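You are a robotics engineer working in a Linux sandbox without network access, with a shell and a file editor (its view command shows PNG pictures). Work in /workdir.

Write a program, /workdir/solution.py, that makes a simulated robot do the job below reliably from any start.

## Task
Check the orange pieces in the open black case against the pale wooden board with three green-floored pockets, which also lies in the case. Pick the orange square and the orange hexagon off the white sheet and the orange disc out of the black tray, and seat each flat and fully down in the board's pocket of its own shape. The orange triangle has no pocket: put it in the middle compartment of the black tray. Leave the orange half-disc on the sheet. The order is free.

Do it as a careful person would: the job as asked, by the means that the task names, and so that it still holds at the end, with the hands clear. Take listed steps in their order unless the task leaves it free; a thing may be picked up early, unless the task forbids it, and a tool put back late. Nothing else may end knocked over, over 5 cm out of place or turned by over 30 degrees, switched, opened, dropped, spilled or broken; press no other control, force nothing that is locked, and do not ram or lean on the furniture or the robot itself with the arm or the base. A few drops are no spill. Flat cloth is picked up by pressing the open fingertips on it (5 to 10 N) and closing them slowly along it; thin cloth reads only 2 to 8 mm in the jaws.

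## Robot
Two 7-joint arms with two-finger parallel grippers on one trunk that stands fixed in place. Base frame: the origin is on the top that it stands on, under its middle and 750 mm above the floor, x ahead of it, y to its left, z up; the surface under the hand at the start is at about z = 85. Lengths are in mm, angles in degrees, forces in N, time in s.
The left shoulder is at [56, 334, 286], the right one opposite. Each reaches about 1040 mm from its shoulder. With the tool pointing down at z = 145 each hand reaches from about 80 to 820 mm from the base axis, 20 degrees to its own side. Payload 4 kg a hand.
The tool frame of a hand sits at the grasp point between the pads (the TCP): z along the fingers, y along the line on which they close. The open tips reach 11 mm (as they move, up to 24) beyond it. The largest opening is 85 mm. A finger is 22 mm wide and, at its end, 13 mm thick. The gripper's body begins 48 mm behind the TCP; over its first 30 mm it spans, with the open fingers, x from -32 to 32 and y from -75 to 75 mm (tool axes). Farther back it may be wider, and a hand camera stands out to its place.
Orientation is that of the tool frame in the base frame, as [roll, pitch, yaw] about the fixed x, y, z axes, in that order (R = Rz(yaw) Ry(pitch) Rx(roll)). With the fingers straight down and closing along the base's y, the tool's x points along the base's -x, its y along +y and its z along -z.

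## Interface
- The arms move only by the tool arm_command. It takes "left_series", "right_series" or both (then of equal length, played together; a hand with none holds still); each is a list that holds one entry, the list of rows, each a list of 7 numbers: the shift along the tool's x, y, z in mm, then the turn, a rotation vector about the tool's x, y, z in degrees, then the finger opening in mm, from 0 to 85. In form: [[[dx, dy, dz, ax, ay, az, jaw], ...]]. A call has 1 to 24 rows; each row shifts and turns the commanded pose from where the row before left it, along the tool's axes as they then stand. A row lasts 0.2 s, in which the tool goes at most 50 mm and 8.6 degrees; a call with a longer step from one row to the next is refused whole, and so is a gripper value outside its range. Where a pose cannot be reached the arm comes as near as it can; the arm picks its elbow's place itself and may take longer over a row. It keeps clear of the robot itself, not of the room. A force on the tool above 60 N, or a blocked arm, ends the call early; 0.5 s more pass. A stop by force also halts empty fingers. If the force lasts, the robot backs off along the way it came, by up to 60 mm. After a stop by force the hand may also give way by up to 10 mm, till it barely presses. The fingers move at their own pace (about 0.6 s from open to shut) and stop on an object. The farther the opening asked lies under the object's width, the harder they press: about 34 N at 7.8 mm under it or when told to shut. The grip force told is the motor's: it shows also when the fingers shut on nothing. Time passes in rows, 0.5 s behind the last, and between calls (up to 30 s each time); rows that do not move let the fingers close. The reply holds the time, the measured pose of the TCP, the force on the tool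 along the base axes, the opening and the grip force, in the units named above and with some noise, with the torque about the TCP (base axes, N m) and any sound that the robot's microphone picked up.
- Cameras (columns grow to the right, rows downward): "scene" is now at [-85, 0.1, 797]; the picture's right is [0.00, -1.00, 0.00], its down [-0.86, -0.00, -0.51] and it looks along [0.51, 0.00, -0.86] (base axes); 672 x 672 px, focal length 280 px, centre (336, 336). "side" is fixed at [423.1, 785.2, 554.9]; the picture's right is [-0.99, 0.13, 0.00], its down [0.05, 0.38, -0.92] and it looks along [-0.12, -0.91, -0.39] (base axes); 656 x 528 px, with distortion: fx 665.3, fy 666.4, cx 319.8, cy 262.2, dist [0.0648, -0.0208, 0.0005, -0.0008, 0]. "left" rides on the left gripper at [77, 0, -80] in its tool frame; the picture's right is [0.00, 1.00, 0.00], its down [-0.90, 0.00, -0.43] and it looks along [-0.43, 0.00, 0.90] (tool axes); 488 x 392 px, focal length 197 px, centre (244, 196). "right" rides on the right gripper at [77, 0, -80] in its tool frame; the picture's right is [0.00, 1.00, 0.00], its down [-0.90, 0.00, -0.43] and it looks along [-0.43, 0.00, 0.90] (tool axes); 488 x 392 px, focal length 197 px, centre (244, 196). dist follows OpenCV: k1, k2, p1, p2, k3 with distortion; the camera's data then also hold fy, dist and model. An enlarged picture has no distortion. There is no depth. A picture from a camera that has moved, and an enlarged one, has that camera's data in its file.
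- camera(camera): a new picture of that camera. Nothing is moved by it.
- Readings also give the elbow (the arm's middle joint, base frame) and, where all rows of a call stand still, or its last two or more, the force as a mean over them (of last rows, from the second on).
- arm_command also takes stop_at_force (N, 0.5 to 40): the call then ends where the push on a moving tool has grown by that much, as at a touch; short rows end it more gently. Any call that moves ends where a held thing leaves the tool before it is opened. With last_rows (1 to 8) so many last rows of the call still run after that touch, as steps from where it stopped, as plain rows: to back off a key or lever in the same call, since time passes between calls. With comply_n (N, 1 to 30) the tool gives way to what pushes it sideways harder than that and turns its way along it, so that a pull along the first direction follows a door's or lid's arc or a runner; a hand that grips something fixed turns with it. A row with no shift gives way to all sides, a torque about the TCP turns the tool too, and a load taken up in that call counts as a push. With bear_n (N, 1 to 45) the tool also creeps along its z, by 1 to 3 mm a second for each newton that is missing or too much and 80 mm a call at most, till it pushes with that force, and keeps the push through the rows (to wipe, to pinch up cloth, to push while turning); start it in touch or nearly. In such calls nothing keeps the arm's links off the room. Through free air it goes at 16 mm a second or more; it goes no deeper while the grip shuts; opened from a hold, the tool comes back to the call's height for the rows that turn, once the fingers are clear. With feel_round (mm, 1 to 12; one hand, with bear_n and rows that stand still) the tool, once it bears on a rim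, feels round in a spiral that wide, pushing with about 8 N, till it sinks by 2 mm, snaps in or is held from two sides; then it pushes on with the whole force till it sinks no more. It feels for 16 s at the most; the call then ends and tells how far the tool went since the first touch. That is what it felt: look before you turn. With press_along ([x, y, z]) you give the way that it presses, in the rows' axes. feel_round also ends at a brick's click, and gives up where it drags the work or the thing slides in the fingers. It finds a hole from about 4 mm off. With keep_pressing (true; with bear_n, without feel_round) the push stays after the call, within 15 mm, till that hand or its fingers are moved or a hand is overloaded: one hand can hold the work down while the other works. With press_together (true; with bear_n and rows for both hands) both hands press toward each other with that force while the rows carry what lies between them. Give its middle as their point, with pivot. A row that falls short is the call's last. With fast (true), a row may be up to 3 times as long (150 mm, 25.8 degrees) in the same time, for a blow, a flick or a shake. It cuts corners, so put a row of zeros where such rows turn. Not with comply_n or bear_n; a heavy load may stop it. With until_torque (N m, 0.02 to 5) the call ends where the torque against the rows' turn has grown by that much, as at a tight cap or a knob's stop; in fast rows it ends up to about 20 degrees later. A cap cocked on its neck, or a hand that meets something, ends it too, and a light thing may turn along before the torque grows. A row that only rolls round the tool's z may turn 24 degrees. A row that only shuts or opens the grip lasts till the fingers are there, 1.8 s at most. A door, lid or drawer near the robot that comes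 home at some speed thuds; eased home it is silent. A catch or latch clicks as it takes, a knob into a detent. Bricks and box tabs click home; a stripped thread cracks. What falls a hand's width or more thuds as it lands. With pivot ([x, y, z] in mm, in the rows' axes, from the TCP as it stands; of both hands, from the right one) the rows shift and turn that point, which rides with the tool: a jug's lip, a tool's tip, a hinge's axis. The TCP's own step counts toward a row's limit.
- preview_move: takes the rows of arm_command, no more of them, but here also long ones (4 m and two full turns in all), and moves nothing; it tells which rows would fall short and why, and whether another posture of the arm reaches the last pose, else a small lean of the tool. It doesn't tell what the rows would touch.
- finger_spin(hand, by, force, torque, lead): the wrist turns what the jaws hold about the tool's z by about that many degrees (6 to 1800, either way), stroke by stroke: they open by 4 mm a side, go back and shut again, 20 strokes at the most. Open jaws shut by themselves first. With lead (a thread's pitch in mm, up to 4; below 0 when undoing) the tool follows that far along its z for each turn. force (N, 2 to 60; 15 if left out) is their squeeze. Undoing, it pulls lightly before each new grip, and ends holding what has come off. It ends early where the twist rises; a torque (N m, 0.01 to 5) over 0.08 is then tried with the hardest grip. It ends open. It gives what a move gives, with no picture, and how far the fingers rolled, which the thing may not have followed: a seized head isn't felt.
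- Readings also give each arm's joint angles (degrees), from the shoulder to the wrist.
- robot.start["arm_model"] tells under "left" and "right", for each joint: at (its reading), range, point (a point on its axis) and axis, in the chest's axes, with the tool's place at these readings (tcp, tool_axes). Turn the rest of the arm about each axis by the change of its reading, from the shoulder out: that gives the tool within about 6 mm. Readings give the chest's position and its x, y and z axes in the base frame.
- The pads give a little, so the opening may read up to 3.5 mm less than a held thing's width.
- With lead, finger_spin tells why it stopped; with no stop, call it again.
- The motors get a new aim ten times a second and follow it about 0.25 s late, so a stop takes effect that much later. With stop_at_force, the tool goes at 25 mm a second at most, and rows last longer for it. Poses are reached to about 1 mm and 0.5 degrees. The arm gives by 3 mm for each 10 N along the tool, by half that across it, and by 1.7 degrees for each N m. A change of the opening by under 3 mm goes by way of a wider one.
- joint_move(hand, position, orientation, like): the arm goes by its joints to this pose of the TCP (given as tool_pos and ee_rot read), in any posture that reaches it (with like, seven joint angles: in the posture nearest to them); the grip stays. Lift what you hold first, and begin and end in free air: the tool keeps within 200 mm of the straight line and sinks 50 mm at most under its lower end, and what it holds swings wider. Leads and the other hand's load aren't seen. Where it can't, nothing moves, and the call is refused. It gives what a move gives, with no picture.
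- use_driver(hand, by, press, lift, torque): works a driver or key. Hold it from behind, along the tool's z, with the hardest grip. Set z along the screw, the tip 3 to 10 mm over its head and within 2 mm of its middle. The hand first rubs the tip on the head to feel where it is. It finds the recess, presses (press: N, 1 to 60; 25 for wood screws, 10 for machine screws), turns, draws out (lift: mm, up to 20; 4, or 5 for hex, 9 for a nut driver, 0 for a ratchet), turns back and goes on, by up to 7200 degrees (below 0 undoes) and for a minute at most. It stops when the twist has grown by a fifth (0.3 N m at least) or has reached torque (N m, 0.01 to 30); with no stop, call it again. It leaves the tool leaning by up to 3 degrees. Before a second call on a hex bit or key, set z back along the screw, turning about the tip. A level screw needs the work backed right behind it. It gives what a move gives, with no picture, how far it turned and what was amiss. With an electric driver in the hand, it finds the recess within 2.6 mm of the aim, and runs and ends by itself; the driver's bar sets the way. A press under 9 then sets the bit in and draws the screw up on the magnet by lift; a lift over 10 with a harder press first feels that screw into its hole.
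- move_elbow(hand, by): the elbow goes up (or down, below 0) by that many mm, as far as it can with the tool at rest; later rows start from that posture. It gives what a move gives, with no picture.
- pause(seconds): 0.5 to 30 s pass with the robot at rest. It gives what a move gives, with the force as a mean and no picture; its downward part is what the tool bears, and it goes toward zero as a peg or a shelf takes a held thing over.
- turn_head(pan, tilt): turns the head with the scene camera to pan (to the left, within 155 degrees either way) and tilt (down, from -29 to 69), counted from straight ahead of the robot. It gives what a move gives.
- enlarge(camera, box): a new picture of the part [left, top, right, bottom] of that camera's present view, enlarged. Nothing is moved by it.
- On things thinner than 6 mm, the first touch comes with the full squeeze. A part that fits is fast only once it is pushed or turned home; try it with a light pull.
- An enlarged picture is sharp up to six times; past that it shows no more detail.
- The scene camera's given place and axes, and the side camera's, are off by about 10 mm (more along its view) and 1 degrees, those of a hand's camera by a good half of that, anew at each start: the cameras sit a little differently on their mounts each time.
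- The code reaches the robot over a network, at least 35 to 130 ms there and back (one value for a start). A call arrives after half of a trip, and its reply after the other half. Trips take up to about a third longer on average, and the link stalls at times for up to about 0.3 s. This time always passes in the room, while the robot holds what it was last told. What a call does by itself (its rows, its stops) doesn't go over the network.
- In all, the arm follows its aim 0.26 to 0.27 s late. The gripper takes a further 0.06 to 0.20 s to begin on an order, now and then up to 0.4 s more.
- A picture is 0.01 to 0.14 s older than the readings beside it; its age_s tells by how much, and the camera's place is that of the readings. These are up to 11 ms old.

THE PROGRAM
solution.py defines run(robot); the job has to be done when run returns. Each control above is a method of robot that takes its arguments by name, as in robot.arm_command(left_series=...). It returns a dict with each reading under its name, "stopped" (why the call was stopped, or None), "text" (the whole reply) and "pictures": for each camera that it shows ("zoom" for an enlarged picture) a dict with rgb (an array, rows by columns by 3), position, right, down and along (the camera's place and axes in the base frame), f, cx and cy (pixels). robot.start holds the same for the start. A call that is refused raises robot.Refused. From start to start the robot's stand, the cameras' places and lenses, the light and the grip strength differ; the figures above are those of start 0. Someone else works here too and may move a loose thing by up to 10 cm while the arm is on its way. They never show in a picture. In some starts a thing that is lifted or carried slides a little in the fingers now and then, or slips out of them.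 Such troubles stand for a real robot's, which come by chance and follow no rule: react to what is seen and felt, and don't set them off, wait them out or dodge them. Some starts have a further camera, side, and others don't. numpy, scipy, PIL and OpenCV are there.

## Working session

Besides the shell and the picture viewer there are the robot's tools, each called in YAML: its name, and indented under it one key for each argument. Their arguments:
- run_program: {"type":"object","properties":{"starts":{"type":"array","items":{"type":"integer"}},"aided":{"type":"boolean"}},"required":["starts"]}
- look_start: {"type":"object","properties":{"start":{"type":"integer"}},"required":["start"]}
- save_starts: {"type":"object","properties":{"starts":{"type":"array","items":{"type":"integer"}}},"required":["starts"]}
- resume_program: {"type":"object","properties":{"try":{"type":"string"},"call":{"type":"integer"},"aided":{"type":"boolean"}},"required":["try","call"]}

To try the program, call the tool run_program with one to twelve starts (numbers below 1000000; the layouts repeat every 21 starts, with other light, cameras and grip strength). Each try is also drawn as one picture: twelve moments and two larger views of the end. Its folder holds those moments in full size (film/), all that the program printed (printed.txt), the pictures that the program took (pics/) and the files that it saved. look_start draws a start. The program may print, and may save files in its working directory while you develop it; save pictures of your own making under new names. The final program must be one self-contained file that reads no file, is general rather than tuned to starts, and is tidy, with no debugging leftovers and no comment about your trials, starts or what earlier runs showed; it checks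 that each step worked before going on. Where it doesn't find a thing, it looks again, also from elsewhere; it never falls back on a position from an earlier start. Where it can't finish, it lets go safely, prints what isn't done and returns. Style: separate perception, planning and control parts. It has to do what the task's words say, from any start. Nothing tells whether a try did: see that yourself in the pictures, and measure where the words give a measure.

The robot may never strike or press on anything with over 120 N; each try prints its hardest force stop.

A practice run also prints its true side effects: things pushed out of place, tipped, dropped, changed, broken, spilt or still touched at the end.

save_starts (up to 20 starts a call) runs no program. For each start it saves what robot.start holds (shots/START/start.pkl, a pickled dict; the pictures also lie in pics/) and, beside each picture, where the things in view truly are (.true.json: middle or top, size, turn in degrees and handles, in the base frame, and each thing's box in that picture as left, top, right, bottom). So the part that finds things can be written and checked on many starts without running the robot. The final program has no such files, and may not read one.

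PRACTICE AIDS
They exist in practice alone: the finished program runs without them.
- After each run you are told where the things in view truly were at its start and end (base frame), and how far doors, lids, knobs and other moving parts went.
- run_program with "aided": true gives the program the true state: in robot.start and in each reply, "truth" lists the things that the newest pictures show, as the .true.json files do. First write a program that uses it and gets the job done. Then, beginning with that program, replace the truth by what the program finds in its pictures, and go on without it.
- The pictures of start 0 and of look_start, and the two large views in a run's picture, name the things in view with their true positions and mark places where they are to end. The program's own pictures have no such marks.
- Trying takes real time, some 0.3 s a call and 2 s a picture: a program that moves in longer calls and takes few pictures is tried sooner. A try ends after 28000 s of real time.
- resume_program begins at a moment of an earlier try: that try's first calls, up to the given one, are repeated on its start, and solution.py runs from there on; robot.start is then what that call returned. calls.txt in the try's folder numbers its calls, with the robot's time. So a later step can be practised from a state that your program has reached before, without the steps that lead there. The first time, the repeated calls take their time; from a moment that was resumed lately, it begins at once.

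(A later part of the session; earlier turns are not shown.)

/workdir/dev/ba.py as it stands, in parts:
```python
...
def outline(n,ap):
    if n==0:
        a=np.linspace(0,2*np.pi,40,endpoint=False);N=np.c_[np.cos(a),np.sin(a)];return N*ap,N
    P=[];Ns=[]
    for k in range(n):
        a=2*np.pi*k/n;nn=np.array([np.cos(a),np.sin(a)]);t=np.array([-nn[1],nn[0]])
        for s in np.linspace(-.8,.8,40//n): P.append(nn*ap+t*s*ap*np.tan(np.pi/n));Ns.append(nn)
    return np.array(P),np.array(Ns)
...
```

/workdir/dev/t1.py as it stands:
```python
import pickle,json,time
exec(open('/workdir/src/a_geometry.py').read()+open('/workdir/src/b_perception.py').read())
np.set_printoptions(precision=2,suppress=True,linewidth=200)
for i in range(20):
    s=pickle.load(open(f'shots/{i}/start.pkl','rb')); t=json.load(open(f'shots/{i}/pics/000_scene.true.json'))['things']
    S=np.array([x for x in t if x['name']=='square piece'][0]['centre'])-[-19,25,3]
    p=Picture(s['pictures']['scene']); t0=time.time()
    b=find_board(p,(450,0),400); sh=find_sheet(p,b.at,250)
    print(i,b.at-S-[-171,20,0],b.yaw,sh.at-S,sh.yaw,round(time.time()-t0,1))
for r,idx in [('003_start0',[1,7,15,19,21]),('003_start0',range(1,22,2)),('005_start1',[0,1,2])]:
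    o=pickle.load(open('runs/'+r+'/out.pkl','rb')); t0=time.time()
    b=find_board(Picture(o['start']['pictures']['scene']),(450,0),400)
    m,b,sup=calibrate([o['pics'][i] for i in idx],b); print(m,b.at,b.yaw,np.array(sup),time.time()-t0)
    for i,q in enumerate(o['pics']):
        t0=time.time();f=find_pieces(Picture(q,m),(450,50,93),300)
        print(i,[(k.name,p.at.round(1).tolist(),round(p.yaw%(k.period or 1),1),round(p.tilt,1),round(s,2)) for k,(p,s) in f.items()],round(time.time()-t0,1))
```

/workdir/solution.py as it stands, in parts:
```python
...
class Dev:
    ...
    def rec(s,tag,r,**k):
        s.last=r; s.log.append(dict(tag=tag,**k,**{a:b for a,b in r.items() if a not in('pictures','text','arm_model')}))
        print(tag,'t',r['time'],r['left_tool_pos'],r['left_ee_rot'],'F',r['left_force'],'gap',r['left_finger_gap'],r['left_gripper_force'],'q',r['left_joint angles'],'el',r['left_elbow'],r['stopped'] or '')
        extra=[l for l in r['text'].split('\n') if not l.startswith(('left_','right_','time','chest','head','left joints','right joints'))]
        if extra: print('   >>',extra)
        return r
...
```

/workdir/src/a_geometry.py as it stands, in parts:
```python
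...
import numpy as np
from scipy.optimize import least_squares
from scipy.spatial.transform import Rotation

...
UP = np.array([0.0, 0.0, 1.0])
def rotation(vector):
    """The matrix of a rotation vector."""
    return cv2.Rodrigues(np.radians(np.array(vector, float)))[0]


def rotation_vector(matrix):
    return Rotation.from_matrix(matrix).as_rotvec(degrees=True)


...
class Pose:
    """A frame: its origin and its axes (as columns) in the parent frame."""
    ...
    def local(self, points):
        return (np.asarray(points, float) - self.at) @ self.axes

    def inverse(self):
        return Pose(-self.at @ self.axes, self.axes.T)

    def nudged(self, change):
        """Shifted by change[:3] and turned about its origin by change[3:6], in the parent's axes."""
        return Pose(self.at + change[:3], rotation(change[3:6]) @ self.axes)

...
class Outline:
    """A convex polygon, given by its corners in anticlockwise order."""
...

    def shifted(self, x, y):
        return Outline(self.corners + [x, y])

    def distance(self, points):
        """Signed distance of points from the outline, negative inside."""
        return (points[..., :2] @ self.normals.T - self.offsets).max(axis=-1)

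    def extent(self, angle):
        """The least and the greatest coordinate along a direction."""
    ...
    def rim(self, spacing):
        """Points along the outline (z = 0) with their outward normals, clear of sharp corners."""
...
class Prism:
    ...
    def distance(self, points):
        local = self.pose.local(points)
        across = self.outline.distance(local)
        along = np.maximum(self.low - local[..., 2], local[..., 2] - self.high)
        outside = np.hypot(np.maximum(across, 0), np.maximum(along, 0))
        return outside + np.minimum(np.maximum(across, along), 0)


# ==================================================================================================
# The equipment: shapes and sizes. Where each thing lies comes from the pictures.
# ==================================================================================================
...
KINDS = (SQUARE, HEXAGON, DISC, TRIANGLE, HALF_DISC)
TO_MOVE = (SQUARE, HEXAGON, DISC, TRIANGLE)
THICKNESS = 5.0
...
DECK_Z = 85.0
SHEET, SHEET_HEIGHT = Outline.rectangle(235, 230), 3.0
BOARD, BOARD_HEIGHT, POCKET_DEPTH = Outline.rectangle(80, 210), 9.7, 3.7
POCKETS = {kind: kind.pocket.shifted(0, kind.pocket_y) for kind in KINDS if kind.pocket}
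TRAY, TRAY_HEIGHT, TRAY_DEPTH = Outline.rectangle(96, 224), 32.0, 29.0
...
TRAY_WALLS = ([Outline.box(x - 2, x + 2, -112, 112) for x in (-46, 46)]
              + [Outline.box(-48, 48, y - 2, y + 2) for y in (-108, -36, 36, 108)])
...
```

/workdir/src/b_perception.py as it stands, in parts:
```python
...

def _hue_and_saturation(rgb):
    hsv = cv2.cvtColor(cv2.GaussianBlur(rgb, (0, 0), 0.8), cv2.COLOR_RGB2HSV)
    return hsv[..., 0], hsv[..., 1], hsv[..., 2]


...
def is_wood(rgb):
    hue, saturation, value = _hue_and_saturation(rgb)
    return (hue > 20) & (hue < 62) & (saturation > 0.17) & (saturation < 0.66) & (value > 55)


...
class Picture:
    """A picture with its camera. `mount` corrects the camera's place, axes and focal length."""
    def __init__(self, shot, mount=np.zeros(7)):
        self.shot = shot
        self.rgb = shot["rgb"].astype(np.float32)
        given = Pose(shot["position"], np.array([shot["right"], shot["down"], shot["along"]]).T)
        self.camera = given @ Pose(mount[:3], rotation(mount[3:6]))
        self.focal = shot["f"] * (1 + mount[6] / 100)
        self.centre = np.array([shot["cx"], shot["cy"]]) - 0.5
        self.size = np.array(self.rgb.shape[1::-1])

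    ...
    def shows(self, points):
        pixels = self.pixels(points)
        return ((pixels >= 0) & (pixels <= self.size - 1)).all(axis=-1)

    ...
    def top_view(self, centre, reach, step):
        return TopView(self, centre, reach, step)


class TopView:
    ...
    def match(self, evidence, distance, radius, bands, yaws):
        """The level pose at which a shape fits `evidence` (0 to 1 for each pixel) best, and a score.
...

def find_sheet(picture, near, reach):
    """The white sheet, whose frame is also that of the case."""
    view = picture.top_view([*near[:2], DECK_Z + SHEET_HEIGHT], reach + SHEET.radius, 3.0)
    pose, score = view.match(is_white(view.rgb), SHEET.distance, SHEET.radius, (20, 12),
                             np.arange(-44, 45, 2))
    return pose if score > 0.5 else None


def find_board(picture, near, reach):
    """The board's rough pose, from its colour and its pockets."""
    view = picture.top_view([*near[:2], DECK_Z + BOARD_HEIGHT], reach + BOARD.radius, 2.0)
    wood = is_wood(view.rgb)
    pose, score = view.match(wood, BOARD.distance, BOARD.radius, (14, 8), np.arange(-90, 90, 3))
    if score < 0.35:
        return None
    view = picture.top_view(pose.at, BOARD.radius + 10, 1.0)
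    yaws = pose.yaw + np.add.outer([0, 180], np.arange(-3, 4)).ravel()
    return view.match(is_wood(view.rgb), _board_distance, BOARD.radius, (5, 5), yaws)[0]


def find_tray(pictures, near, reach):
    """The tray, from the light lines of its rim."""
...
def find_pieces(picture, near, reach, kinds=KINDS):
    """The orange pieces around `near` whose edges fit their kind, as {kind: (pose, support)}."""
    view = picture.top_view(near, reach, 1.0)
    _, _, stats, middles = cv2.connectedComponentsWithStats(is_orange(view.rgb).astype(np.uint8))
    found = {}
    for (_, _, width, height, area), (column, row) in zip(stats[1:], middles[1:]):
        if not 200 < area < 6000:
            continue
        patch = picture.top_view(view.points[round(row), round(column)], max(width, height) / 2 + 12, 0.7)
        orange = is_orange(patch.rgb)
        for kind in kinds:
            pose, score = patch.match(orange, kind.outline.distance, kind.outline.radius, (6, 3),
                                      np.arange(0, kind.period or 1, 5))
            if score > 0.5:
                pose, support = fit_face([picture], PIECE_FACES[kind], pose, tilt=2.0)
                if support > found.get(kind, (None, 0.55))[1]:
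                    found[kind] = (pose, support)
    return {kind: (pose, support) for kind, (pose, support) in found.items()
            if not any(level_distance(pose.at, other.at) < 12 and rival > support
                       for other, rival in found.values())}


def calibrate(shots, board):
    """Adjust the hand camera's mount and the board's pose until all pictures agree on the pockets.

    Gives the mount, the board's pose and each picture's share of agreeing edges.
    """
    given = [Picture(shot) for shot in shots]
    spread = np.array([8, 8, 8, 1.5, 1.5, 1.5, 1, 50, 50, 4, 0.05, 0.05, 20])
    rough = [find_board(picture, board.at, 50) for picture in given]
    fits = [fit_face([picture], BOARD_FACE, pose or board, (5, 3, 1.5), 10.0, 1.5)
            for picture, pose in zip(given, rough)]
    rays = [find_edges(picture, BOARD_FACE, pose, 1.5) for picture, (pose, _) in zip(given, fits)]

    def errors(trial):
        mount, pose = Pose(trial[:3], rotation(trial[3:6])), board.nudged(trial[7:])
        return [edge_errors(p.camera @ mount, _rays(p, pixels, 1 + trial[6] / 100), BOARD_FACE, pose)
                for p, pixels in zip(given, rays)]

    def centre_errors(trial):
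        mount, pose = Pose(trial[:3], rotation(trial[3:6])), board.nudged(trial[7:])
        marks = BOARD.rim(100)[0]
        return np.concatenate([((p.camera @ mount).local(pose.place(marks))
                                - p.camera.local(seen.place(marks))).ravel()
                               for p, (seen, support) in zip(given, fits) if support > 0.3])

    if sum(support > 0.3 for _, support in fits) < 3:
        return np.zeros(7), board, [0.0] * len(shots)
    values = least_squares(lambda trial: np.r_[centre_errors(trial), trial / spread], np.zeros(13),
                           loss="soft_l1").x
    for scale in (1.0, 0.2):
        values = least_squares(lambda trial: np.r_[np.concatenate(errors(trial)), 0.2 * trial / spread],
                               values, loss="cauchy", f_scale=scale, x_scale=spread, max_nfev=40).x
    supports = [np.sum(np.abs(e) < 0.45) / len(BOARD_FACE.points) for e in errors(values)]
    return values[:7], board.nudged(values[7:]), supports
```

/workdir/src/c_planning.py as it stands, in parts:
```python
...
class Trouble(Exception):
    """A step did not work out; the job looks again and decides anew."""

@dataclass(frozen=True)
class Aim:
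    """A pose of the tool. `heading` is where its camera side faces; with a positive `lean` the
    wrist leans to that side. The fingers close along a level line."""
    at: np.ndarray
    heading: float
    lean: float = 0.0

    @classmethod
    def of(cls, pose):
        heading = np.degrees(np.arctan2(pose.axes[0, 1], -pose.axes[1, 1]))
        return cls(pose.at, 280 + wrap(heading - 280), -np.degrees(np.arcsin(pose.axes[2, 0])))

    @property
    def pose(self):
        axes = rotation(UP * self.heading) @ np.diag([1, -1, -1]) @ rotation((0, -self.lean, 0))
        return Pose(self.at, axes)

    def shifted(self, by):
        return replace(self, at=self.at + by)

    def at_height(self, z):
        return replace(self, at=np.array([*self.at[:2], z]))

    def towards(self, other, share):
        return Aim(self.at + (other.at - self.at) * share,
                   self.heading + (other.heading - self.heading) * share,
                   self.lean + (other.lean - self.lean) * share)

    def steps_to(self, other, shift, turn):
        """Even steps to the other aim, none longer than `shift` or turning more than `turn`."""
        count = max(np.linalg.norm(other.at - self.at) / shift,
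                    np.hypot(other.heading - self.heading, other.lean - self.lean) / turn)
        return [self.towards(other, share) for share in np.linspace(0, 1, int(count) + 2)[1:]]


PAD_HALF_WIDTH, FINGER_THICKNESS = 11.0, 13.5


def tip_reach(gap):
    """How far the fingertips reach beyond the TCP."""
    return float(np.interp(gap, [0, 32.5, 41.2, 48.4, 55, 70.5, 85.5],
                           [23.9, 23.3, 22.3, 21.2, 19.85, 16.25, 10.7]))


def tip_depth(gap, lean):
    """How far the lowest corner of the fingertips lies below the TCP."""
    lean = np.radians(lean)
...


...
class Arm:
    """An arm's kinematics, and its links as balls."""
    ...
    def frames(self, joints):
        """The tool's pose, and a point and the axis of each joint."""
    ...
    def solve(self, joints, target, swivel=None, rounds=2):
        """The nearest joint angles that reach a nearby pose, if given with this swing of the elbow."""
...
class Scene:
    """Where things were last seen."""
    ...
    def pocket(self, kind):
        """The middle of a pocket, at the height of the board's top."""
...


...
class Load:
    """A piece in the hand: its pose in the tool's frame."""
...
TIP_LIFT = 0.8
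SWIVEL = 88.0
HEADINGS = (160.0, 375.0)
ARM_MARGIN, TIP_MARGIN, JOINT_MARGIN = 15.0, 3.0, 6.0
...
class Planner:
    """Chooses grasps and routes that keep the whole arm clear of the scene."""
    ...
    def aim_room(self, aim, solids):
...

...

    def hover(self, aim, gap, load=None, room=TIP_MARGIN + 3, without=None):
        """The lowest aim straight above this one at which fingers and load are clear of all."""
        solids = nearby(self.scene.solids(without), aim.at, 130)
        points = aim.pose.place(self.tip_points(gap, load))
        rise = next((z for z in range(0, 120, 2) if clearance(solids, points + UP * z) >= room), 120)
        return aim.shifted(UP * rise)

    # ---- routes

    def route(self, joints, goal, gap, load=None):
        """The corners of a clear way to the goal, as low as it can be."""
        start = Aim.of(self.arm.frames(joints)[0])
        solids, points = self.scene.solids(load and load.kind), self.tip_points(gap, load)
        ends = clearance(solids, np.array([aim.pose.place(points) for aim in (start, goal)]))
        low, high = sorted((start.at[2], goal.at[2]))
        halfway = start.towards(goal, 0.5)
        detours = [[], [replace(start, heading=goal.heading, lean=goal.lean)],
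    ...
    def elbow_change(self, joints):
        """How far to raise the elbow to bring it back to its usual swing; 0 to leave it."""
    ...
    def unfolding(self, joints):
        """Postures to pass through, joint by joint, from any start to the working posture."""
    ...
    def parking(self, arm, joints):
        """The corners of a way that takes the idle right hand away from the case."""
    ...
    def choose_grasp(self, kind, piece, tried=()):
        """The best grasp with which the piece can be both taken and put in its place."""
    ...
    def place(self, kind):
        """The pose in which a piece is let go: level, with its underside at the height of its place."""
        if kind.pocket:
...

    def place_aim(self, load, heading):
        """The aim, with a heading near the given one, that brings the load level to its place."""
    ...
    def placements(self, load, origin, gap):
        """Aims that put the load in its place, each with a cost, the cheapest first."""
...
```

```bash
cd /workdir && sed -i 's/^SWIVEL = 88.0/SWIVEL = 80.0/' src/c_planning.py && python3 - <<'EOF'
p='src/b_perception.py'; s=open(p).read()
a=s.index('@dataclass\nclass Face:'); 
s=s[:a]+'''@dataclass
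class Face:
    """The flat top of a thing: its edges, its colour, and how deep its sides of that colour are."""
    points: np.ndarray
    normals: np.ndarray
    distance: callable
    colour: callable
    channel: tuple
    depth: float = 0.0


def _board_distance(points):
    pockets = np.min([pocket.distance(points) for pocket in POCKETS.values()], axis=0)
    return np.maximum(BOARD.distance(points), -pockets)


def _tray_distance(points):
    return np.min([wall.distance(points) for wall in TRAY_WALLS], axis=0)


def _board_face():
    points, normals = zip(*(pocket.rim(4) for pocket in POCKETS.values()))
    return Face(np.vstack(points), -np.vstack(normals), _board_distance, is_wood, (1, 0, 0))


BOARD_FACE = _board_face()
SHEET_FACE = Face(*SHEET.rim(8), SHEET.distance, is_white, (0, 0, 1))
PIECE_FACES = {kind: Face(*kind.outline.rim(2), kind.outline.distance, is_orange, (1, 0, -1), THICKNESS)
               for kind in KINDS}


def find_edges(picture, face, pose, reach):
    """Pixels at which the face ends, sought within `reach` of where `pose` puts its edges."""
    steps = np.linspace(-reach - 1, reach + 0.5, 49)
    tracks = pose.place(face.points[:, None] + face.normals[:, None] * steps[:, None])
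    colours = picture.colours(tracks)
    profile = cv2.blur(colours @ np.float32(face.channel), (3, 1))
    fallen = profile < 0.8 * profile[:, :4].mean(axis=1, keepdims=True)
    first = fallen.argmax(axis=1)
    usable = (picture.shows(tracks).all(axis=1) & fallen.any(axis=1) & (first > 2)
              & face.colour(colours[:, :4].mean(axis=1, keepdims=True))[:, 0])
    # The edge is the centre of the fall that begins there; a fall takes a few pixels.
    pixel = np.linalg.norm(picture.camera.at - pose.at) / picture.focal
    near = np.abs(steps[1:] - steps[first][:, None]) < max(2.5 * pixel, 0.5, 2.1 * (steps[1] - steps[0]))
    fall = np.maximum(-np.diff(profile, axis=1), 0) ** 2 * near
    usable &= fall.sum(axis=1) > 0
    middles = (tracks[usable, 1:] + tracks[usable, :-1]) / 2
    weights = fall[usable] / fall[usable].sum(axis=1, keepdims=True)
    return picture.pixels((middles * weights[..., None]).sum(axis=1))


def edge_errors(camera, rays, face, pose):
    """How far from the face's edge each ray (in the camera's axes) passes. Where a side shows,
    the edge that was found may be the side's upper or its lower one."""
    origin, rays = pose.local(camera.at), rays @ camera.axes.T @ pose.axes
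    upper = face.distance(origin - rays * origin[2] / rays[:, 2:])
    if not face.depth:
        return upper
    lower = face.distance(origin - rays * (origin[2] + face.depth) / rays[:, 2:])
    return np.where((lower < upper) & (np.abs(lower) < np.abs(upper)), lower, upper)


def _rays(picture, pixels, zoom=1.0):
    return np.c_[(pixels - picture.centre) / (picture.focal * zoom), np.ones(len(pixels))]


def adjust(errors, values, spread, scale, rounds=6):
    """Values that make the errors small, heedless of errors far beyond `scale`, and that stay
    within about `spread` of zero where the errors say little."""
    for _ in range(rounds):
        now = errors(values)
        slopes = np.array([errors(values + step) - now for step in np.diag(spread) / 1000]).T * 1000
        weights = 1 / (1 + (now / scale) ** 2) ** 2 / EDGE_NOISE ** 2
        normal = slopes.T * weights @ slopes + np.eye(len(values))
        values = values - spread * np.linalg.solve(normal, slopes.T * weights @ now + values / spread)
    return values


def fit_face(pictures, face, pose, height=1.0, tilt=0.05, reaches=(4, 2, 1)):
    """Refine a face's pose on its edges; its height and tilt are known to about the given amounts.

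    Gives the pose and the share of the edges that agree with it.
    """
    spread = np.array([20, 20, height, tilt, tilt, 20])
    change, support = np.zeros(6), 0.0
    for reach in reaches:
        rays = [_rays(p, find_edges(p, face, pose.nudged(change), reach)) for p in pictures]
        if sum(map(len, rays)) < 12:
            return pose, 0.0

        def errors(trial):
            moved = pose.nudged(trial)
            return np.concatenate([edge_errors(p.camera, r, face, moved) for p, r in zip(pictures, rays)])

        change = adjust(errors, change, spread, 0.6 * reach)
        support = np.sum(np.abs(errors(change)) < EDGE_TOLERANCE) / (len(face.points) * len(pictures))
    return pose.nudged(change), float(support)


'''+s[s.index('def find_sheet('):]
s=s.replace('pose, support = fit_face([picture], PIECE_FACES[kind], pose, tilt=2.0)','pose, support = fit_face([picture], PIECE_FACES[kind], pose, 2.0, 1.0)')
a=s.index('def calibrate(')
s=s[:a]+'''def calibrate(shots, board):
    """Adjust the hand camera's mount and the board's pose until all pictures agree on the pockets.

    Gives the mount, the board's pose and each picture's share of agreeing edges.
    """
    given = [Picture(shot) for shot in shots]
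    fits = [fit_face([picture], BOARD_FACE, find_board(picture, board.at, 40) or board, 20, 3, (5, 3, 1.5))
            for picture in given]
    if sum(support > 0.4 for _, support in fits) < 3:
        return np.zeros(7), board, [0.0] * len(shots)
    edges = [find_edges(picture, BOARD_FACE, pose, 1.5) for picture, (pose, _) in zip(given, fits)]
    marks = BOARD.rim(100)[0]

    def rough_errors(trial):
        mount, pose = Pose(trial[:3], rotation(trial[3:6])), board.nudged(trial[7:])
        return np.concatenate([(p.camera @ mount).local(pose.place(marks)) - p.camera.local(seen.place(marks))
                               for p, (seen, support) in zip(given, fits) if support > 0.4]).ravel()

    def errors(trial):
        mount, pose = Pose(trial[:3], rotation(trial[3:6])), board.nudged(trial[7:])
        return [edge_errors(p.camera @ mount, _rays(p, pixels, 1 + trial[6] / 100), BOARD_FACE, pose)
                for p, pixels in zip(given, edges)]

    spread, values = np.array([10, 10, 10, 2, 2, 2, 0.3, 50, 50, 4, 0.03, 0.03, 20]), np.zeros(13)
    for scale in (100, 5):
        values = adjust(rough_errors, values, spread, scale, 3)
    for scale in (2, 0.6):
        values = adjust(lambda trial: np.concatenate(errors(trial)), values, spread, scale, 4)
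    supports = [np.sum(np.abs(e) < EDGE_TOLERANCE) / len(BOARD_FACE.points) for e in errors(values)]
    return values[:7], board.nudged(values[7:]), supports


class Cameras:
    """Takes enlarged pictures of given places."""

    def __init__(self, robot, tool):
        self.robot = robot
        self.hand = Picture(robot.start["pictures"]["left"])
        self.in_tool = tool.inverse() @ self.hand.camera
        self.mount = np.zeros(7)

    def scene(self):
        return Picture(self.robot.camera(camera="scene")["pictures"]["scene"])

    def hand_shot(self, tool, points):
        """What the hand camera sees of these points, as large as they fit."""
        self.hand.camera = tool @ self.in_tool @ Pose(self.mount[:3], rotation(self.mount[3:6]))
        pixels, size = np.clip(self.hand.pixels(points), 0, self.hand.size), self.hand.size
        extent = size * np.clip(np.max(np.ptp(pixels, axis=0) / size), 1 / 6, 1)
        corner = np.clip((pixels.min(axis=0) + pixels.max(axis=0) - extent) / 2, 0, size - extent)
        box = [int(round(edge)) for edge in (*corner, *(corner + extent))]
        return self.robot.enlarge(camera="left", box=box)["pictures"]["zoom"]

    def hand_picture(self, tool, points):
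        return Picture(self.hand_shot(tool, points), self.mount)
'''
s=s.replace('''def _hue_and_saturation(rgb):
    hsv = cv2.cvtColor(cv2.GaussianBlur(rgb, (0, 0), 0.8), cv2.COLOR_RGB2HSV)''','''EDGE_NOISE, EDGE_TOLERANCE = 0.5, 0.45


def _hue_and_saturation(rgb):
    hsv = cv2.cvtColor(rgb, cv2.COLOR_RGB2HSV)''')
s=s.replace('''        self.shot = shot
        self.rgb = shot["rgb"].astype(np.float32)''','''        self.rgb = cv2.GaussianBlur(shot["rgb"].astype(np.float32), (0, 0), 0.6)''')
s=s.replace('''    view = picture.top_view([*near[:2], DECK_Z + BOARD_HEIGHT], reach + BOARD.radius, 2.0)
    wood = is_wood(view.rgb)
    pose, score = view.match(wood, BOARD.distance, BOARD.radius, (14, 8), np.arange(-90, 90, 3))''','''    view = picture.top_view([*near[:2], DECK_Z + BOARD_HEIGHT], reach + BOARD.radius, 3.0)
    pose, score = view.match(is_wood(view.rgb), BOARD.distance, BOARD.radius, (14, 8), np.arange(-90, 90, 4))''')
s=s.replace('''    view = picture.top_view(pose.at, BOARD.radius + 10, 1.0)
    yaws = pose.yaw + np.add.outer([0, 180], np.arange(-3, 4)).ravel()''','''    view = picture.top_view(pose.at, BOARD.radius + 10, 1.5)
    yaws = pose.yaw + np.add.outer([0, 180], np.arange(-3, 4, 1.5)).ravel()''')
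open(p,'w').write(s)
p='src/a_geometry.py'; s=open(p).read()
s=s.replace('from scipy.optimize import least_squares\n','')
s=s.replace('''    def shifted(self, x, y):
        return Outline(self.corners + [x, y])
''','''    def shifted(self, x, y):
        return Outline(self.corners + [x, y])

    def frame(self, margin):
        """The corners (z = 0) of a box round the outline."""
        low, high = self.corners.min(axis=0) - margin, self.corners.max(axis=0) + margin
        return np.array([(x, y, 0) for x in (low[0], high[0]) for y in (low[1], high[1])])
''')
open(p,'w').write(s)
p='src/c_planning.py'; s=open(p).read()
s=s.replace('''    # ---- routes
''','''    def viewpoints(self, point, standoff, attitudes):
        """Aims from which the hand camera sees the point, one for each (heading, lean) with room."""
        solids = self.scene.solids()
        for heading, lean in attitudes:
            aim = Aim(point - Aim(np.zeros(3), heading, lean).pose.place((25, 0, standoff)), heading, lean)
            if self.aim_room(aim, solids) > 2 * ARM_MARGIN:
                yield aim

    # ---- routes
''')
open(p,'w').write(s)
EOF
cat > src/d_control.py <<'EOF'


# ==================================================================================================
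# Control
# ==================================================================================================

OPEN = 85.0
MAX_ROWS = 24
TOUCH_FORCE, GUARD_FORCE = 3.0, 10.0


class Hand:
    """Moves one arm and keeps its latest readings."""

    def __init__(self, robot, name):
        self.robot = robot
        self.name = name
        self.reading = robot.start
        self.jaw = OPEN

    @property
    def pose(self):
        axes = Rotation.from_euler("xyz", self.reading[f"{self.name}_ee_rot"], degrees=True).as_matrix()
        return Pose(self.reading[f"{self.name}_tool_pos"], axes)

    @property
    def aim(self):
        return Aim.of(self.pose)

    @property
    def joints(self):
        return np.array(self.reading[f"{self.name}_joint angles"])

    @property
    def gap(self):
        return self.reading[f"{self.name}_finger_gap"]

    def _call(self, control, **arguments):
        """Calls a control; gives the reason why it was stopped, if it was."""
        try:
            self.reading = getattr(self.robot, control)(**arguments)
        except self.robot.Refused as refusal:
            raise Trouble(f"{control} was refused: {refusal}") from refusal
        return self.reading["stopped"]

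    def _play(self, poses, **options):
        """Takes the tool from where it is through the poses, one row each."""
        steps = [a.inverse() @ b for a, b in zip([self.pose, *poses], poses)]
        rows = [[*map(float, step.at), *map(float, rotation_vector(step.axes)), float(self.jaw)]
                for step in steps]
        for first in range(0, len(rows), MAX_ROWS):
            series = {f"{self.name}_series": [rows[first:first + MAX_ROWS]]}
            stopped = self._call("arm_command", **series, **options)
            if stopped:
                return stopped
        return None

    def follow(self, corners, pace=25.0, **options):
        """Goes along straight lines from corner to corner, easing in and out of each."""
        aims = []
        for a, b in zip([self.aim, *corners], corners):
            count = len(a.steps_to(b, pace, 5.0))
            ramp = np.minimum(np.arange(count + 2), np.arange(count + 2)[::-1]).clip(max=1) + 1.0
            if np.linalg.norm(b.at - a.at) + abs(b.heading - a.heading) + abs(b.lean - a.lean) > 0.1:
                aims += [a.towards(b, share) for share in np.cumsum(ramp) / ramp.sum()]
        stopped = self._play([aim.pose for aim in aims + corners[-1:]], **options)
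        if stopped:
            raise Trouble(f"the {self.name} arm was stopped: {stopped}")
        if np.linalg.norm(self.pose.at - corners[-1].at) > 8:
            raise Trouble(f"the {self.name} arm fell short of its aim")

    def shift(self, by, pace=4.0, **options):
        """Shifts the tool without turning it; gives the reason why it was stopped, if it was."""
        start, count = self.pose, int(np.linalg.norm(by) / pace) + 1
        return self._play([Pose(start.at + by * share, start.axes)
                           for share in np.linspace(0, 1, count + 1)[1:]], **options)

    def miss(self, aim):
        """How far the fingertips would have to shift to be where the aim puts them."""
        tip = UP * tip_reach(self.gap)
        return aim.pose.place(tip) - self.pose.place(tip)

    def settle(self, aim, tolerance):
        """Comes down on an aim until the fingertips are within the tolerance of it sideways."""
        self.follow([aim], 6.0, stop_at_force=GUARD_FORCE)
        for _ in range(8):
            miss = self.miss(aim)
            if np.hypot(*miss[:2]) < tolerance:
                return
            self.shift(miss)

    def touch_down(self, depth):
        """Lowers the tool until it touches; gives whether it did within this depth."""
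        return bool(self.shift(-UP * depth, 1.5, stop_at_force=TOUCH_FORCE))

    def grip(self, jaw):
        self.jaw = float(np.clip(jaw, 0, OPEN))
        self._play([self.pose])

    def raise_elbow(self, by):
        if self._call("move_elbow", hand=self.name, by=by):
            raise Trouble("the elbow was stopped")

    def take_posture(self, arm, goal):
        """Goes to a posture in stages, all joints turning evenly."""
        start = self.joints
        for joints in np.linspace(start, goal, int(np.abs(goal - start).max() / 45) + 2)[1:]:
            tool = arm.frames(joints)[0]
            angles = Rotation.from_matrix(tool.axes).as_euler("xyz", degrees=True)
            stopped = self._call("joint_move", hand=self.name, position=tool.at.tolist(),
                                 orientation=angles.tolist(), like=joints.tolist())
            if stopped or np.abs(self.joints - joints).max() > 30:
                raise Trouble(f"the arm did not reach its posture: {stopped}")
EOF
cat > src/e_job.py <<'EOF'


# ==================================================================================================
# The job
# ==================================================================================================

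CALIBRATION_VIEWS = [(180, -22), (180, 0), (205, 14), (235, -12), (270, 0), (300, -18), (335, 0), (335, 14)]
SURVEY_VIEWS = [(250, -20), (215, -20), (290, -20), (250, -10), (215, -8), (290, -8), (250, 0), (180, -15),
                (330, -20), (180, 0), (330, 0)]
SQUEEZE = 8.0


class Job:
    def __init__(self, robot):
        self.robot = robot
        self.hand = Hand(robot, "left")
        self.arm = Arm(robot.start, "left")
        self.cameras = Cameras(robot, self.hand.pose)
        self.scene = self.planner = self.load = None

    def picture(self, pose, outline, margin):
        return self.cameras.hand_picture(self.hand.pose, pose.place(outline.frame(margin)))

    def travel(self, goal):
        change = self.planner.elbow_change(self.hand.joints)
        if change:
            self.hand.raise_elbow(change)
        self.hand.follow(self.planner.route(self.hand.joints, goal, self.hand.gap, self.load))

    def get_ready(self):
        picture = Picture(self.robot.start["pictures"]["scene"])
        board = find_board(picture, (450, 0), 400)
        self.scene = Scene(find_sheet(picture, board.at, 250), board)
        self.planner = Planner(self.arm, self.scene)
        for posture in self.planner.unfolding(self.hand.joints):
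            self.hand.take_posture(self.arm, posture)
        self.look_at_sheet(self.picture(self.scene.sheet, SHEET, 50))
        right = Hand(self.robot, "right")
        right.follow(self.planner.parking(Arm(self.robot.start, "right"), right.joints), 15.0)
        shots = []
        for aim in self.planner.viewpoints(self.scene.board.at, 95, CALIBRATION_VIEWS):
            self.travel(aim)
            shots.append(self.cameras.hand_shot(self.hand.pose, self.scene.board.place(BOARD.frame(15))))
        self.cameras.mount, self.scene.board, supports = calibrate(shots, self.scene.board)
        print("cal", self.cameras.mount, self.scene.board.at, self.scene.board.yaw, np.array(supports))

    def look_at_sheet(self, picture):
        sheet = find_sheet(picture, self.scene.sheet.at, 40)
        self.scene.sheet, support = fit_face([picture], SHEET_FACE, sheet, reaches=(6, 3, 1.5))
        print("sheet", self.scene.sheet.at, self.scene.sheet.yaw, support)

    def survey(self):
        for area in ("sheet", "tray"):
            point = self.scene.sheet.place((0, 0, 5) if area == "sheet" else (168, 0, 29))
            self.travel(next(self.planner.viewpoints(point, 130, SURVEY_VIEWS)))
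            if area == "sheet":
                picture = self.picture(self.scene.sheet, SHEET, 15)
                self.look_at_sheet(picture)
            else:
                picture = self.picture(Pose(point), TRAY, 25)
                self.scene.tray, score = find_tray([picture], point, 40)
                print("tray", self.scene.tray.at, self.scene.tray.yaw, score)
            for kind, (pose, support) in find_pieces(picture, np.array([*point[:2], 93]), 170).items():
                self.scene.pieces[kind] = pose
                print(kind.name, pose.at, pose.yaw, support)

    def look_at_piece(self, kind, pose):
        picture = self.picture(pose, kind.outline, 12)
        pose, support = fit_face([picture], PIECE_FACES[kind], pose, 3, 5)
        print("  piece", kind.name, pose.at, pose.yaw, pose.tilt, support)
        return pose

    def pick(self, kind):
        hand, piece = self.hand, self.scene.pieces[kind]
        grasp = self.planner.choose_grasp(kind, piece)
        print(grasp.kind.name, grasp.heading, grasp.lean, grasp.offset, grasp.spare)
        hand.grip(grasp.opening)
        above = self.planner.hover(grasp.aim(piece), grasp.opening, room=10)
        self.travel(above)
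        piece = self.look_at_piece(kind, piece)
        aim = grasp.aim(piece)
        hand.settle(aim.shifted(UP * 4), 0.8)
        print("  settled", hand.miss(aim))
        touched = hand.touch_down(12)
        print("  touch", touched, hand.miss(aim), hand.gap)
        floor = hand.pose.at[2] - tip_depth(hand.gap, hand.aim.lean)
        level = floor + TIP_LIFT + tip_depth(grasp.width - 1, grasp.lean)
        hand.shift(UP * (level - hand.pose.at[2]))
        print("  floor", floor, "level", level, hand.pose.at[2], hand.miss(aim))
        hand.grip(grasp.width - SQUEEZE)
        print("  gap", hand.gap, hand.reading["left_force"], hand.reading["left_gripper_force"])
        self.load = Load(kind, hand.pose.inverse() @ piece)
        del self.scene.pieces[kind]
        hand.follow([hand.aim.at_height(above.at[2])], 6.0)
        self.load.pose = hand.pose.inverse() @ self.look_at_piece(kind, hand.pose @ self.load.pose)
        print("  gap", hand.gap, self.load.pose.at)

    def put(self):
        hand, kind = self.hand, self.load.kind
        cost, aim = self.planner.placements(self.load, hand.aim, hand.gap)[0]
        above = self.planner.hover(aim, hand.gap, self.load, 7)
        self.travel(above)
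        if kind.pocket:
            board, support = fit_face([self.picture(self.scene.board, BOARD, 0)], BOARD_FACE, self.scene.board, 0.1)
            print("  board", board.at, board.yaw, support)
            self.scene.board = board
        self.load.pose = hand.pose.inverse() @ self.look_at_piece(kind, hand.pose @ self.load.pose)
        print("  gap", hand.gap, self.load.pose.at)
        aim = self.planner.place_aim(self.load, aim.heading)
        hand.settle(aim.shifted(UP * 2.5), 0.5)
        print("  settled", hand.miss(aim))
        touched = hand.touch_down(10)
        print("  touch", touched, hand.miss(aim), hand.gap, hand.aim.heading - aim.heading)
        piece = hand.pose @ self.load.pose
        hand.grip(hand.gap + 8)
        self.load = None
        hand.follow([hand.aim.at_height(above.at[2] + 8)], 6.0)
        self.scene.pieces[kind] = self.look_at_piece(kind, piece.nudged(np.array([0, 0, -3 * bool(kind.pocket), 0, 0, 0])))


def run(robot):
    np.set_printoptions(precision=2, suppress=True, linewidth=200)
    job = Job(robot)
    job.get_ready()
    job.survey()
    for kind in TO_MOVE:
        job.pick(kind)
        job.put()
    job.hand.grip(OPEN)
    for aim in list(job.planner.viewpoints(job.scene.board.at, 95, SURVEY_VIEWS))[:3]:
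        job.travel(aim)
        job.picture(job.scene.board, BOARD, 0)
    job.survey()
EOF
cat > dev/hook.py <<'EOF'


# ---- practice-only recorder
import pickle, sys, traceback, time as _time
_run = run
class _Rec:
    def __init__(s, robot):
        s._r = robot; s.start = robot.start; s.Refused = robot.Refused; s.log = []; s.pics = []; s.last = robot.start
    def __getattr__(s, name):
        f = getattr(s._r, name)
        def call(**kw):
            fr = sys._getframe(1); tags = []
            while fr: tags.append(fr.f_code.co_name); fr = fr.f_back
            tag = '/'.join(t for t in tags[::-1] if t not in ('run', '<module>', '_call', 'hand_shot', 'hand_picture', 'picture', 'main', '_play'))
            r = f(**kw)
            if 'left_tool_pos' in r: s.last = r
            s.log.append(dict(call=name, kw=kw, tag=tag, **{a: b for a, b in r.items() if a != 'pictures'}))
            for c, p in (r.get('pictures') or {}).items():
                s.pics.append(dict(p, tag=tag[-40:], cam=c, n=len(s.log), truth=r.get('truth'), state={a: b for a, b in s.last.items() if a != 'pictures'}))
            return r
        return call
def run(robot):
    rec = _Rec(robot); t = _time.process_time()
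    try: _run(rec)
    except Exception: traceback.print_exc(file=sys.stdout)
    print('cpu', round(_time.process_time() - t), 'time', rec.last['time'], 'calls', len(rec.log), 'pics', len(rec.pics))
    pickle.dump(dict(log=rec.log, pics=rec.pics, start=dict(robot.start)), open('out.pkl', 'wb'))
EOF
cat > dev/build.sh <<'EOF'
#!/bin/sh
cd /workdir; cat src/[a-e]_*.py > final.py; if [ "$1" = final ]; then cp final.py solution.py; else cat final.py dev/hook.py $1 > solution.py; fi; python3 -c "import solution"
EOF
chmod +x dev/build.sh; dev/build.sh; sed -i 's/^for i in range(20)/for i in range(0)/' dev/t1.py; python3 dev/t1.py | head -45
```

```text
[-0.3   2.36  4.82 -0.25  0.29 -0.36 -0.15] [279.55  19.36  95.41] -0.009222753054495526 [1.   0.86 0.92 0.97 1.  ] 2.836470603942871
0 [('hexagon', [400.0, -60.5, 93.0], 1.0, 1.1, 0.92), ('disc', [631.4, 67.6, 91.1], 1.0, 0.1, 0.69), ('square', [434.0, 23.1, 90.1], 56.3, 0.3, 0.64), ('triangle', [510.3, 58.8, 93.0], 90.3, 0.3, 0.79), ('half-disc', [425.1, 31.6, 92.9], 326.8, 0.2, 0.57)] 1.6
1 [('hexagon', [400.8, -61.5, 92.9], 0.3, 0.9, 0.56)] 0.4
2 [('half-disc', [641.7, 69.7, 91.1], 4.0, 0.3, 0.93), ('square', [433.4, 24.2, 91.4], 57.4, 0.6, 1.0), ('triangle', [509.3, 58.6, 93.6], 89.8, 0.8, 0.85)] 1.7
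3 [] 0.6
4 [('hexagon', [401.1, -61.4, 92.0], 0.7, 0.3, 0.65), ('triangle', [502.0, 57.5, 96.4], 90.5, 1.9, 0.88), ('half-disc', [486.4, -25.0, 93.2], 127.9, 1.2, 0.93), ('square', [430.5, 24.0, 93.3], 57.7, 0.9, 1.0)] 1.1
5 [('hexagon', [401.7, -61.6, 92.0], 59.7, 0.8, 0.62)] 0.6
6 [('square', [435.1, 23.0, 90.2], 57.6, 0.6, 0.9), ('hexagon', [401.9, -62.4, 90.9], 1.2, 1.4, 1.0), ('half-disc', [487.1, -24.8, 92.6], 127.7, 1.3, 0.9)] 1.2
7 [('hexagon', [402.6, -62.5, 91.5], 59.6, 0.8, 0.98), ('square', [433.8, 23.4, 91.7], 58.1, 0.7, 0.89)] 1.3
8 [('half-disc', [486.5, -23.7, 93.6], 127.0, 0.7, 0.83), ('square', [434.0, 23.3, 91.1], 57.0, 0.2, 1.0)] 0.9
9 [] 0.1
10 [('hexagon', [401.3, -62.7, 90.7], 1.9, 1.8, 0.98), ('half-disc', [487.7, -25.7, 91.8], 126.8, 1.6, 0.83), ('square', [432.8, 24.6, 91.9], 56.6, 1.3, 0.65)] 1.3
11 [('hexagon', [401.6, -62.1, 91.9], 59.3, 1.3, 1.0), ('half-disc', [481.7, -22.9, 94.7], 130.3, 2.2, 0.79)] 1.1
12 [('half-disc', [486.6, -25.2, 93.5], 125.3, 0.2, 0.69), ('square', [431.5, 24.2, 93.1], 57.1, 0.3, 1.0)] 1.5
13 [] 0.1
14 [('hexagon', [400.3, -60.7, 93.1], 59.7, 0.4, 1.0), ('square', [431.1, 23.9, 92.9], 57.8, 1.4, 0.78), ('triangle', [499.4, 54.2, 98.5], 90.4, 2.9, 0.9)] 1.1
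15 [('square', [428.4, 22.3, 95.3], 58.3, 2.4, 0.75)] 0.5
16 [('hexagon', [400.5, -60.9, 93.4], 59.9, 0.3, 1.0), ('square', [429.9, 22.6, 95.0], 57.4, 1.4, 1.0)] 1.3
17 [] 0.1
18 [('hexagon', [401.2, -60.7, 91.0], 0.1, 0.8, 1.0), ('square', [429.7, 23.8, 94.5], 57.7, 1.5, 1.0)] 1.3
19 [] 0.4
20 [('hexagon', [400.2, -61.3, 92.0], 0.2, 1.0, 1.0), ('square', [432.4, 24.1, 91.2], 56.8, 0.9, 1.0), ('triangle', [507.1, 58.3, 95.8], 90.0, 1.6, 0.9)] 1.2
21 [] 0.5
22 [('square', [434.0, 23.5, 90.6], 57.0, 1.3, 1.0), ('triangle', [506.6, 59.6, 96.0], 89.5, 1.9, 0.96), ('half-disc', [637.4, 72.2, 92.3], 28.4, 1.4, 0.69), ('disc', [625.5, 68.0, 94.0], 0.2, 0.6, 0.65)] 1.1
23 [('square', [432.5, 24.0, 92.8], 57.1, 0.5, 1.0), ('triangle', [503.6, 59.9, 98.3], 89.9, 2.5, 0.96)] 0.6
24 [('hexagon', [399.3, -59.9, 93.3], 0.3, 0.7, 0.98), ('half-disc', [639.0, 69.7, 91.9], 20.1, 1.1, 0.76), ('triangle', [509.5, 59.3, 93.2], 90.0, 0.6, 0.94)] 1.2
25 [('hexagon', [399.7, -60.5, 93.9], 0.3, 1.3, 0.62)] 0.4
[-0.02  2.16  5.45 -0.27  0.22 -0.29 -0.11] [279.63  19.41  94.73] -0.09848303566384972 [1.   1.   1.   0.87 0.91 0.93 1.   0.92 0.92 0.97 1.  ] 4.6237969398498535
0 [('hexagon', [399.6, -60.3, 92.8], 0.9, 1.1, 0.92), ('square', [433.5, 23.2, 90.0], 56.2, 0.4, 0.61), ('triangle', [509.9, 58.6, 92.7], 90.1, 0.1, 0.79), ('half-disc', [635.1, 73.0, 92.3], 36.8, 1.0, 0.64)] 1.3
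1 [('hexagon', [400.4, -61.1, 92.8], 0.2, 0.9, 0.56)] 0.5
2 [('half-disc', [640.8, 69.1, 91.0], 4.0, 0.3, 0.93), ('square', [433.4, 24.0, 90.9], 57.3, 0.6, 1.0), ('triangle', [508.5, 58.2, 93.7], 89.7, 0.8, 0.83)] 1.6
3 [] 0.9
4 [('hexagon', [400.4, -61.2, 92.0], 0.8, 0.4, 0.65), ('triangle', [501.4, 57.2, 96.1], 90.4, 1.9, 0.9), ('half-disc', [485.8, -25.2, 93.0], 127.8, 1.1, 0.93), ('square', [430.5, 23.8, 92.8], 57.6, 0.9, 1.0)] 1.6
5 [('hexagon', [401.3, -61.5, 91.7], 59.6, 0.9, 0.62)] 0.8
6 [('hexagon', [401.5, -62.3, 90.6], 1.2, 1.5, 1.0), ('half-disc', [486.2, -24.7, 92.4], 127.4, 1.4, 0.9), ('square', [435.1, 22.7, 89.6], 57.4, 0.6, 0.9)] 1.0
7 [('hexagon', [402.3, -62.5, 91.1], 59.5, 0.8, 1.0), ('square', [432.0, 24.0, 92.4], 57.4, 0.6, 0.89)] 1.0
8 [('half-disc', [485.5, -23.7, 93.3], 126.9, 0.7, 0.83), ('square', [433.9, 22.9, 90.4], 56.9, 0.2, 1.0)] 0.8
9 [] 0.1
10 [('hexagon', [401.0, -62.7, 90.5], 1.8, 1.8, 0.98), ('half-disc', [487.3, -25.9, 91.5], 126.6, 1.9, 0.83), ('square', [432.2, 24.6, 91.8], 56.7, 1.4, 0.65)] 1.0
11 [('hexagon', [401.5, -62.3, 91.4], 59.1, 1.3, 1.0), ('half-disc', [481.4, -23.2, 94.3], 130.7, 2.1, 0.81), ('square', [432.1, 23.8, 92.1], 57.3, 1.0, 0.67)] 0.9
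12 [('half-disc', [485.9, -25.2, 93.4], 125.2, 0.2, 0.69), ('square', [431.4, 24.1, 92.5], 57.1, 0.3, 1.0)] 1.6
13 [] 0.1
14 [('hexagon', [400.1, -60.6, 92.6], 59.7, 0.4, 1.0), ('square', [430.9, 23.7, 92.6], 57.7, 1.3, 0.78), ('triangle', [498.6, 53.8, 98.4], 91.2, 3.0, 0.92)] 1.2
15 [('square', [428.3, 22.1, 94.9], 58.3, 2.3, 0.75)] 0.4
16 [('hexagon', [400.3, -60.9, 92.9], 59.8, 0.3, 1.0), ('square', [429.7, 22.4, 94.6], 57.3, 1.4, 1.0)] 1.3
```

run_program:
  starts: [0]
  aided: true

```text
start 0: the program ran to its end; ended at 64 s after 27 calls; force stops 0; side effects: none; picture: runs/006_start0/film.png
truly, at the start (base frame, mm): triangle piece middle [510.0, 55.0, 91.0], turned -90.0 degrees; sorting tray middle compartment top [618.0, 2.0, 88.0], turned -90.0 degrees; square piece middle [431.0, 25.0, 91.0], turned -123.0 degrees; shape board square pocket top [279.0, 90.0, 91.0], turned -90.0 degrees; disc piece middle [621.0, 69.0, 92.0], turned -90.0 degrees; shape board disc pocket top [279.0, 20.0, 91.0], turned -90.0 degrees; hexagon piece middle [399.0, -60.0, 91.0], turned -90.0 degrees; shape board hexagon pocket top [279.0, -50.0, 91.0], turned -90.0 degrees; light dimmer middle [472.0, -173.0, 377.0], turned to 0.0 degrees (shut 0.0, open 50.0); dimmer knob middle [489.0, -177.0, 377.0], turned to 180.0 degrees (shut 0.0, open 270.0); focus ring middle [450.0, 0.0, 526.0], turned to 0.0 degrees (shut -60.0, open 60.0); black supply lead middle [440.0, 326.0, 111.0]; red supply lead middle [435.0, 327.0, 109.0]; barrel plug middle [424.0, 272.0, 91.0], turned -93.0 degrees; ribbon cable middle [471.0, 336.0, 119.0], turned to 0.0 degrees (shut -70.0, open 70.0); ribbon cable middle [478.0, 280.0, 92.0], turned to 0.0 degrees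 (shut -70.0, open 70.0)
truly, at the end (base frame, mm): triangle piece middle [510.0, 55.0, 91.0], turned -90.0 degrees; sorting tray middle compartment top [618.0, 2.0, 88.0], turned -90.0 degrees; square piece middle [431.0, 25.0, 91.0], turned -123.0 degrees; shape board square pocket top [279.0, 90.0, 91.0], turned -90.0 degrees; disc piece middle [621.0, 69.0, 92.0], turned -90.0 degrees; shape board disc pocket top [279.0, 20.0, 91.0], turned -90.0 degrees; hexagon piece middle [399.0, -60.0, 91.0], turned -90.0 degrees; shape board hexagon pocket top [279.0, -50.0, 91.0], turned -90.0 degrees; black sorting tray middle [618.0, 2.0, 101.0], turned -90.0 degrees; case monitor middle [758.0, 76.0, 318.0], turned to -0.0 degrees (shut 0.0, open 24.0); semicircle piece middle [487.0, -24.0, 91.0], turned 37.0 degrees; white sheet middle [449.0, 0.0, 87.0], turned -90.0 degrees; light dimmer middle [472.0, -173.0, 377.0], turned to 0.0 degrees (shut 0.0, open 50.0); dimmer knob middle [489.0, -177.0, 377.0], turned to 180.0 degrees (shut 0.0, open 270.0); ribbon cable middle [478.0, 280.0, 92.0], turned to 0.0 degrees (shut -70.0, open 70.0); black thumb screw middle [428.0, -149.0, 104.0], turned to -0.0 degrees (shut 0.0, open 180.0)
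truly, parts that move: light dimmer turns from 0 (shut) to 50 (open) degrees: 0 at the start, 0 to 0 on the way, 0 at the end; dimmer knob turns from 0 (shut) to 270 (open) degrees: 180 at the start, 180 to 180 on the way, 180 at the end; focus ring turns from -60 (shut) to 60 (open) degrees: 0 at the start, 0 to 0 on the way, 0 at the end; ribbon cable turns from -70 (shut) to 70 (open) degrees: 0 at the start, 0 to 0 on the way, 0 at the end; ribbon cable turns from -70 (shut) to 70 (open) degrees: 0 at the start, 0 to 0 on the way, 0 at the end; ribbon cable turns from -70 (shut) to 70 (open) degrees: -0 at the start, -0 to -0 on the way, -0 at the end; ribbon cable turns from -70 (shut) to 70 (open) degrees: 0 at the start, 0 to 0 on the way, 0 at the end; right latch lever turns from 0 (shut) to 110 (open) degrees: -0 at the start, -0 to -0 on the way, -0 at the end
sheet [447.16  -4.16  95.36] -0.1773277355550506 0.6666666666666666
cal [ 0.18  2.58  5.32 -0.19  0.01  0.19 -0.24] [279.57  19.43  95.08] -0.6159178910708966 [1. 1. 1. 1. 1.]
sheet [450.89  -0.68  89.33] -0.36878225083669397 0.9298245614035088
hexagon [399.8  -60.26  92.  ] -0.5816404670462272 1.0
half-disc [489.04 -25.66  88.18] 126.58464335104878 1.0
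square [431.89  24.79  89.04] 56.50101353232444 1.0
triangle [511.51  58.92  91.4 ] 89.7062802272601 0.8541666666666666
tray [635.86   0.25 118.48] -0.5 0.3220156133174896
half-disc [486.77 -23.72  89.06] 126.50133768342897 0.9523809523809523
square [432.23  26.15  91.42] 56.463275105743996 1.0
triangle [510.14  60.8   89.  ] 89.7659272595446 1.0
disc [622.58  67.83  94.96] -0.8668605430663123 1.0
square 236.46327510574406 -15 0 10
Traceback (most recent call last):
  File "solution.py", line 1268, in run
    try: _run(rec)
         ~~~~^^^^^
  File "solution.py", line 1238, in run
    job.pick(kind)
    ~~~~~~~~^^^^^^
  File "solution.py", line 1190, in pick
    self.travel(above)
    ~~~~~~~~~~~^^^^^^^
  File "solution.py", line 1139, in travel
    self.hand.follow(self.planner.route(self.hand.joints, goal, self.hand.gap, self.load))
                     ~~~~~~~~~~~~~~~~~~^^^^^^^^^^^^^^^^^^^^^^^^^^^^^^^^^^^^^^^^^^^^^^^^^^
  File "solution.py", line 840, in route
    raise Trouble("no clear way for the arm")
<run_path>.Trouble: no clear way for the arm
cpu 13 time 64.4 calls 27 pics 8
```

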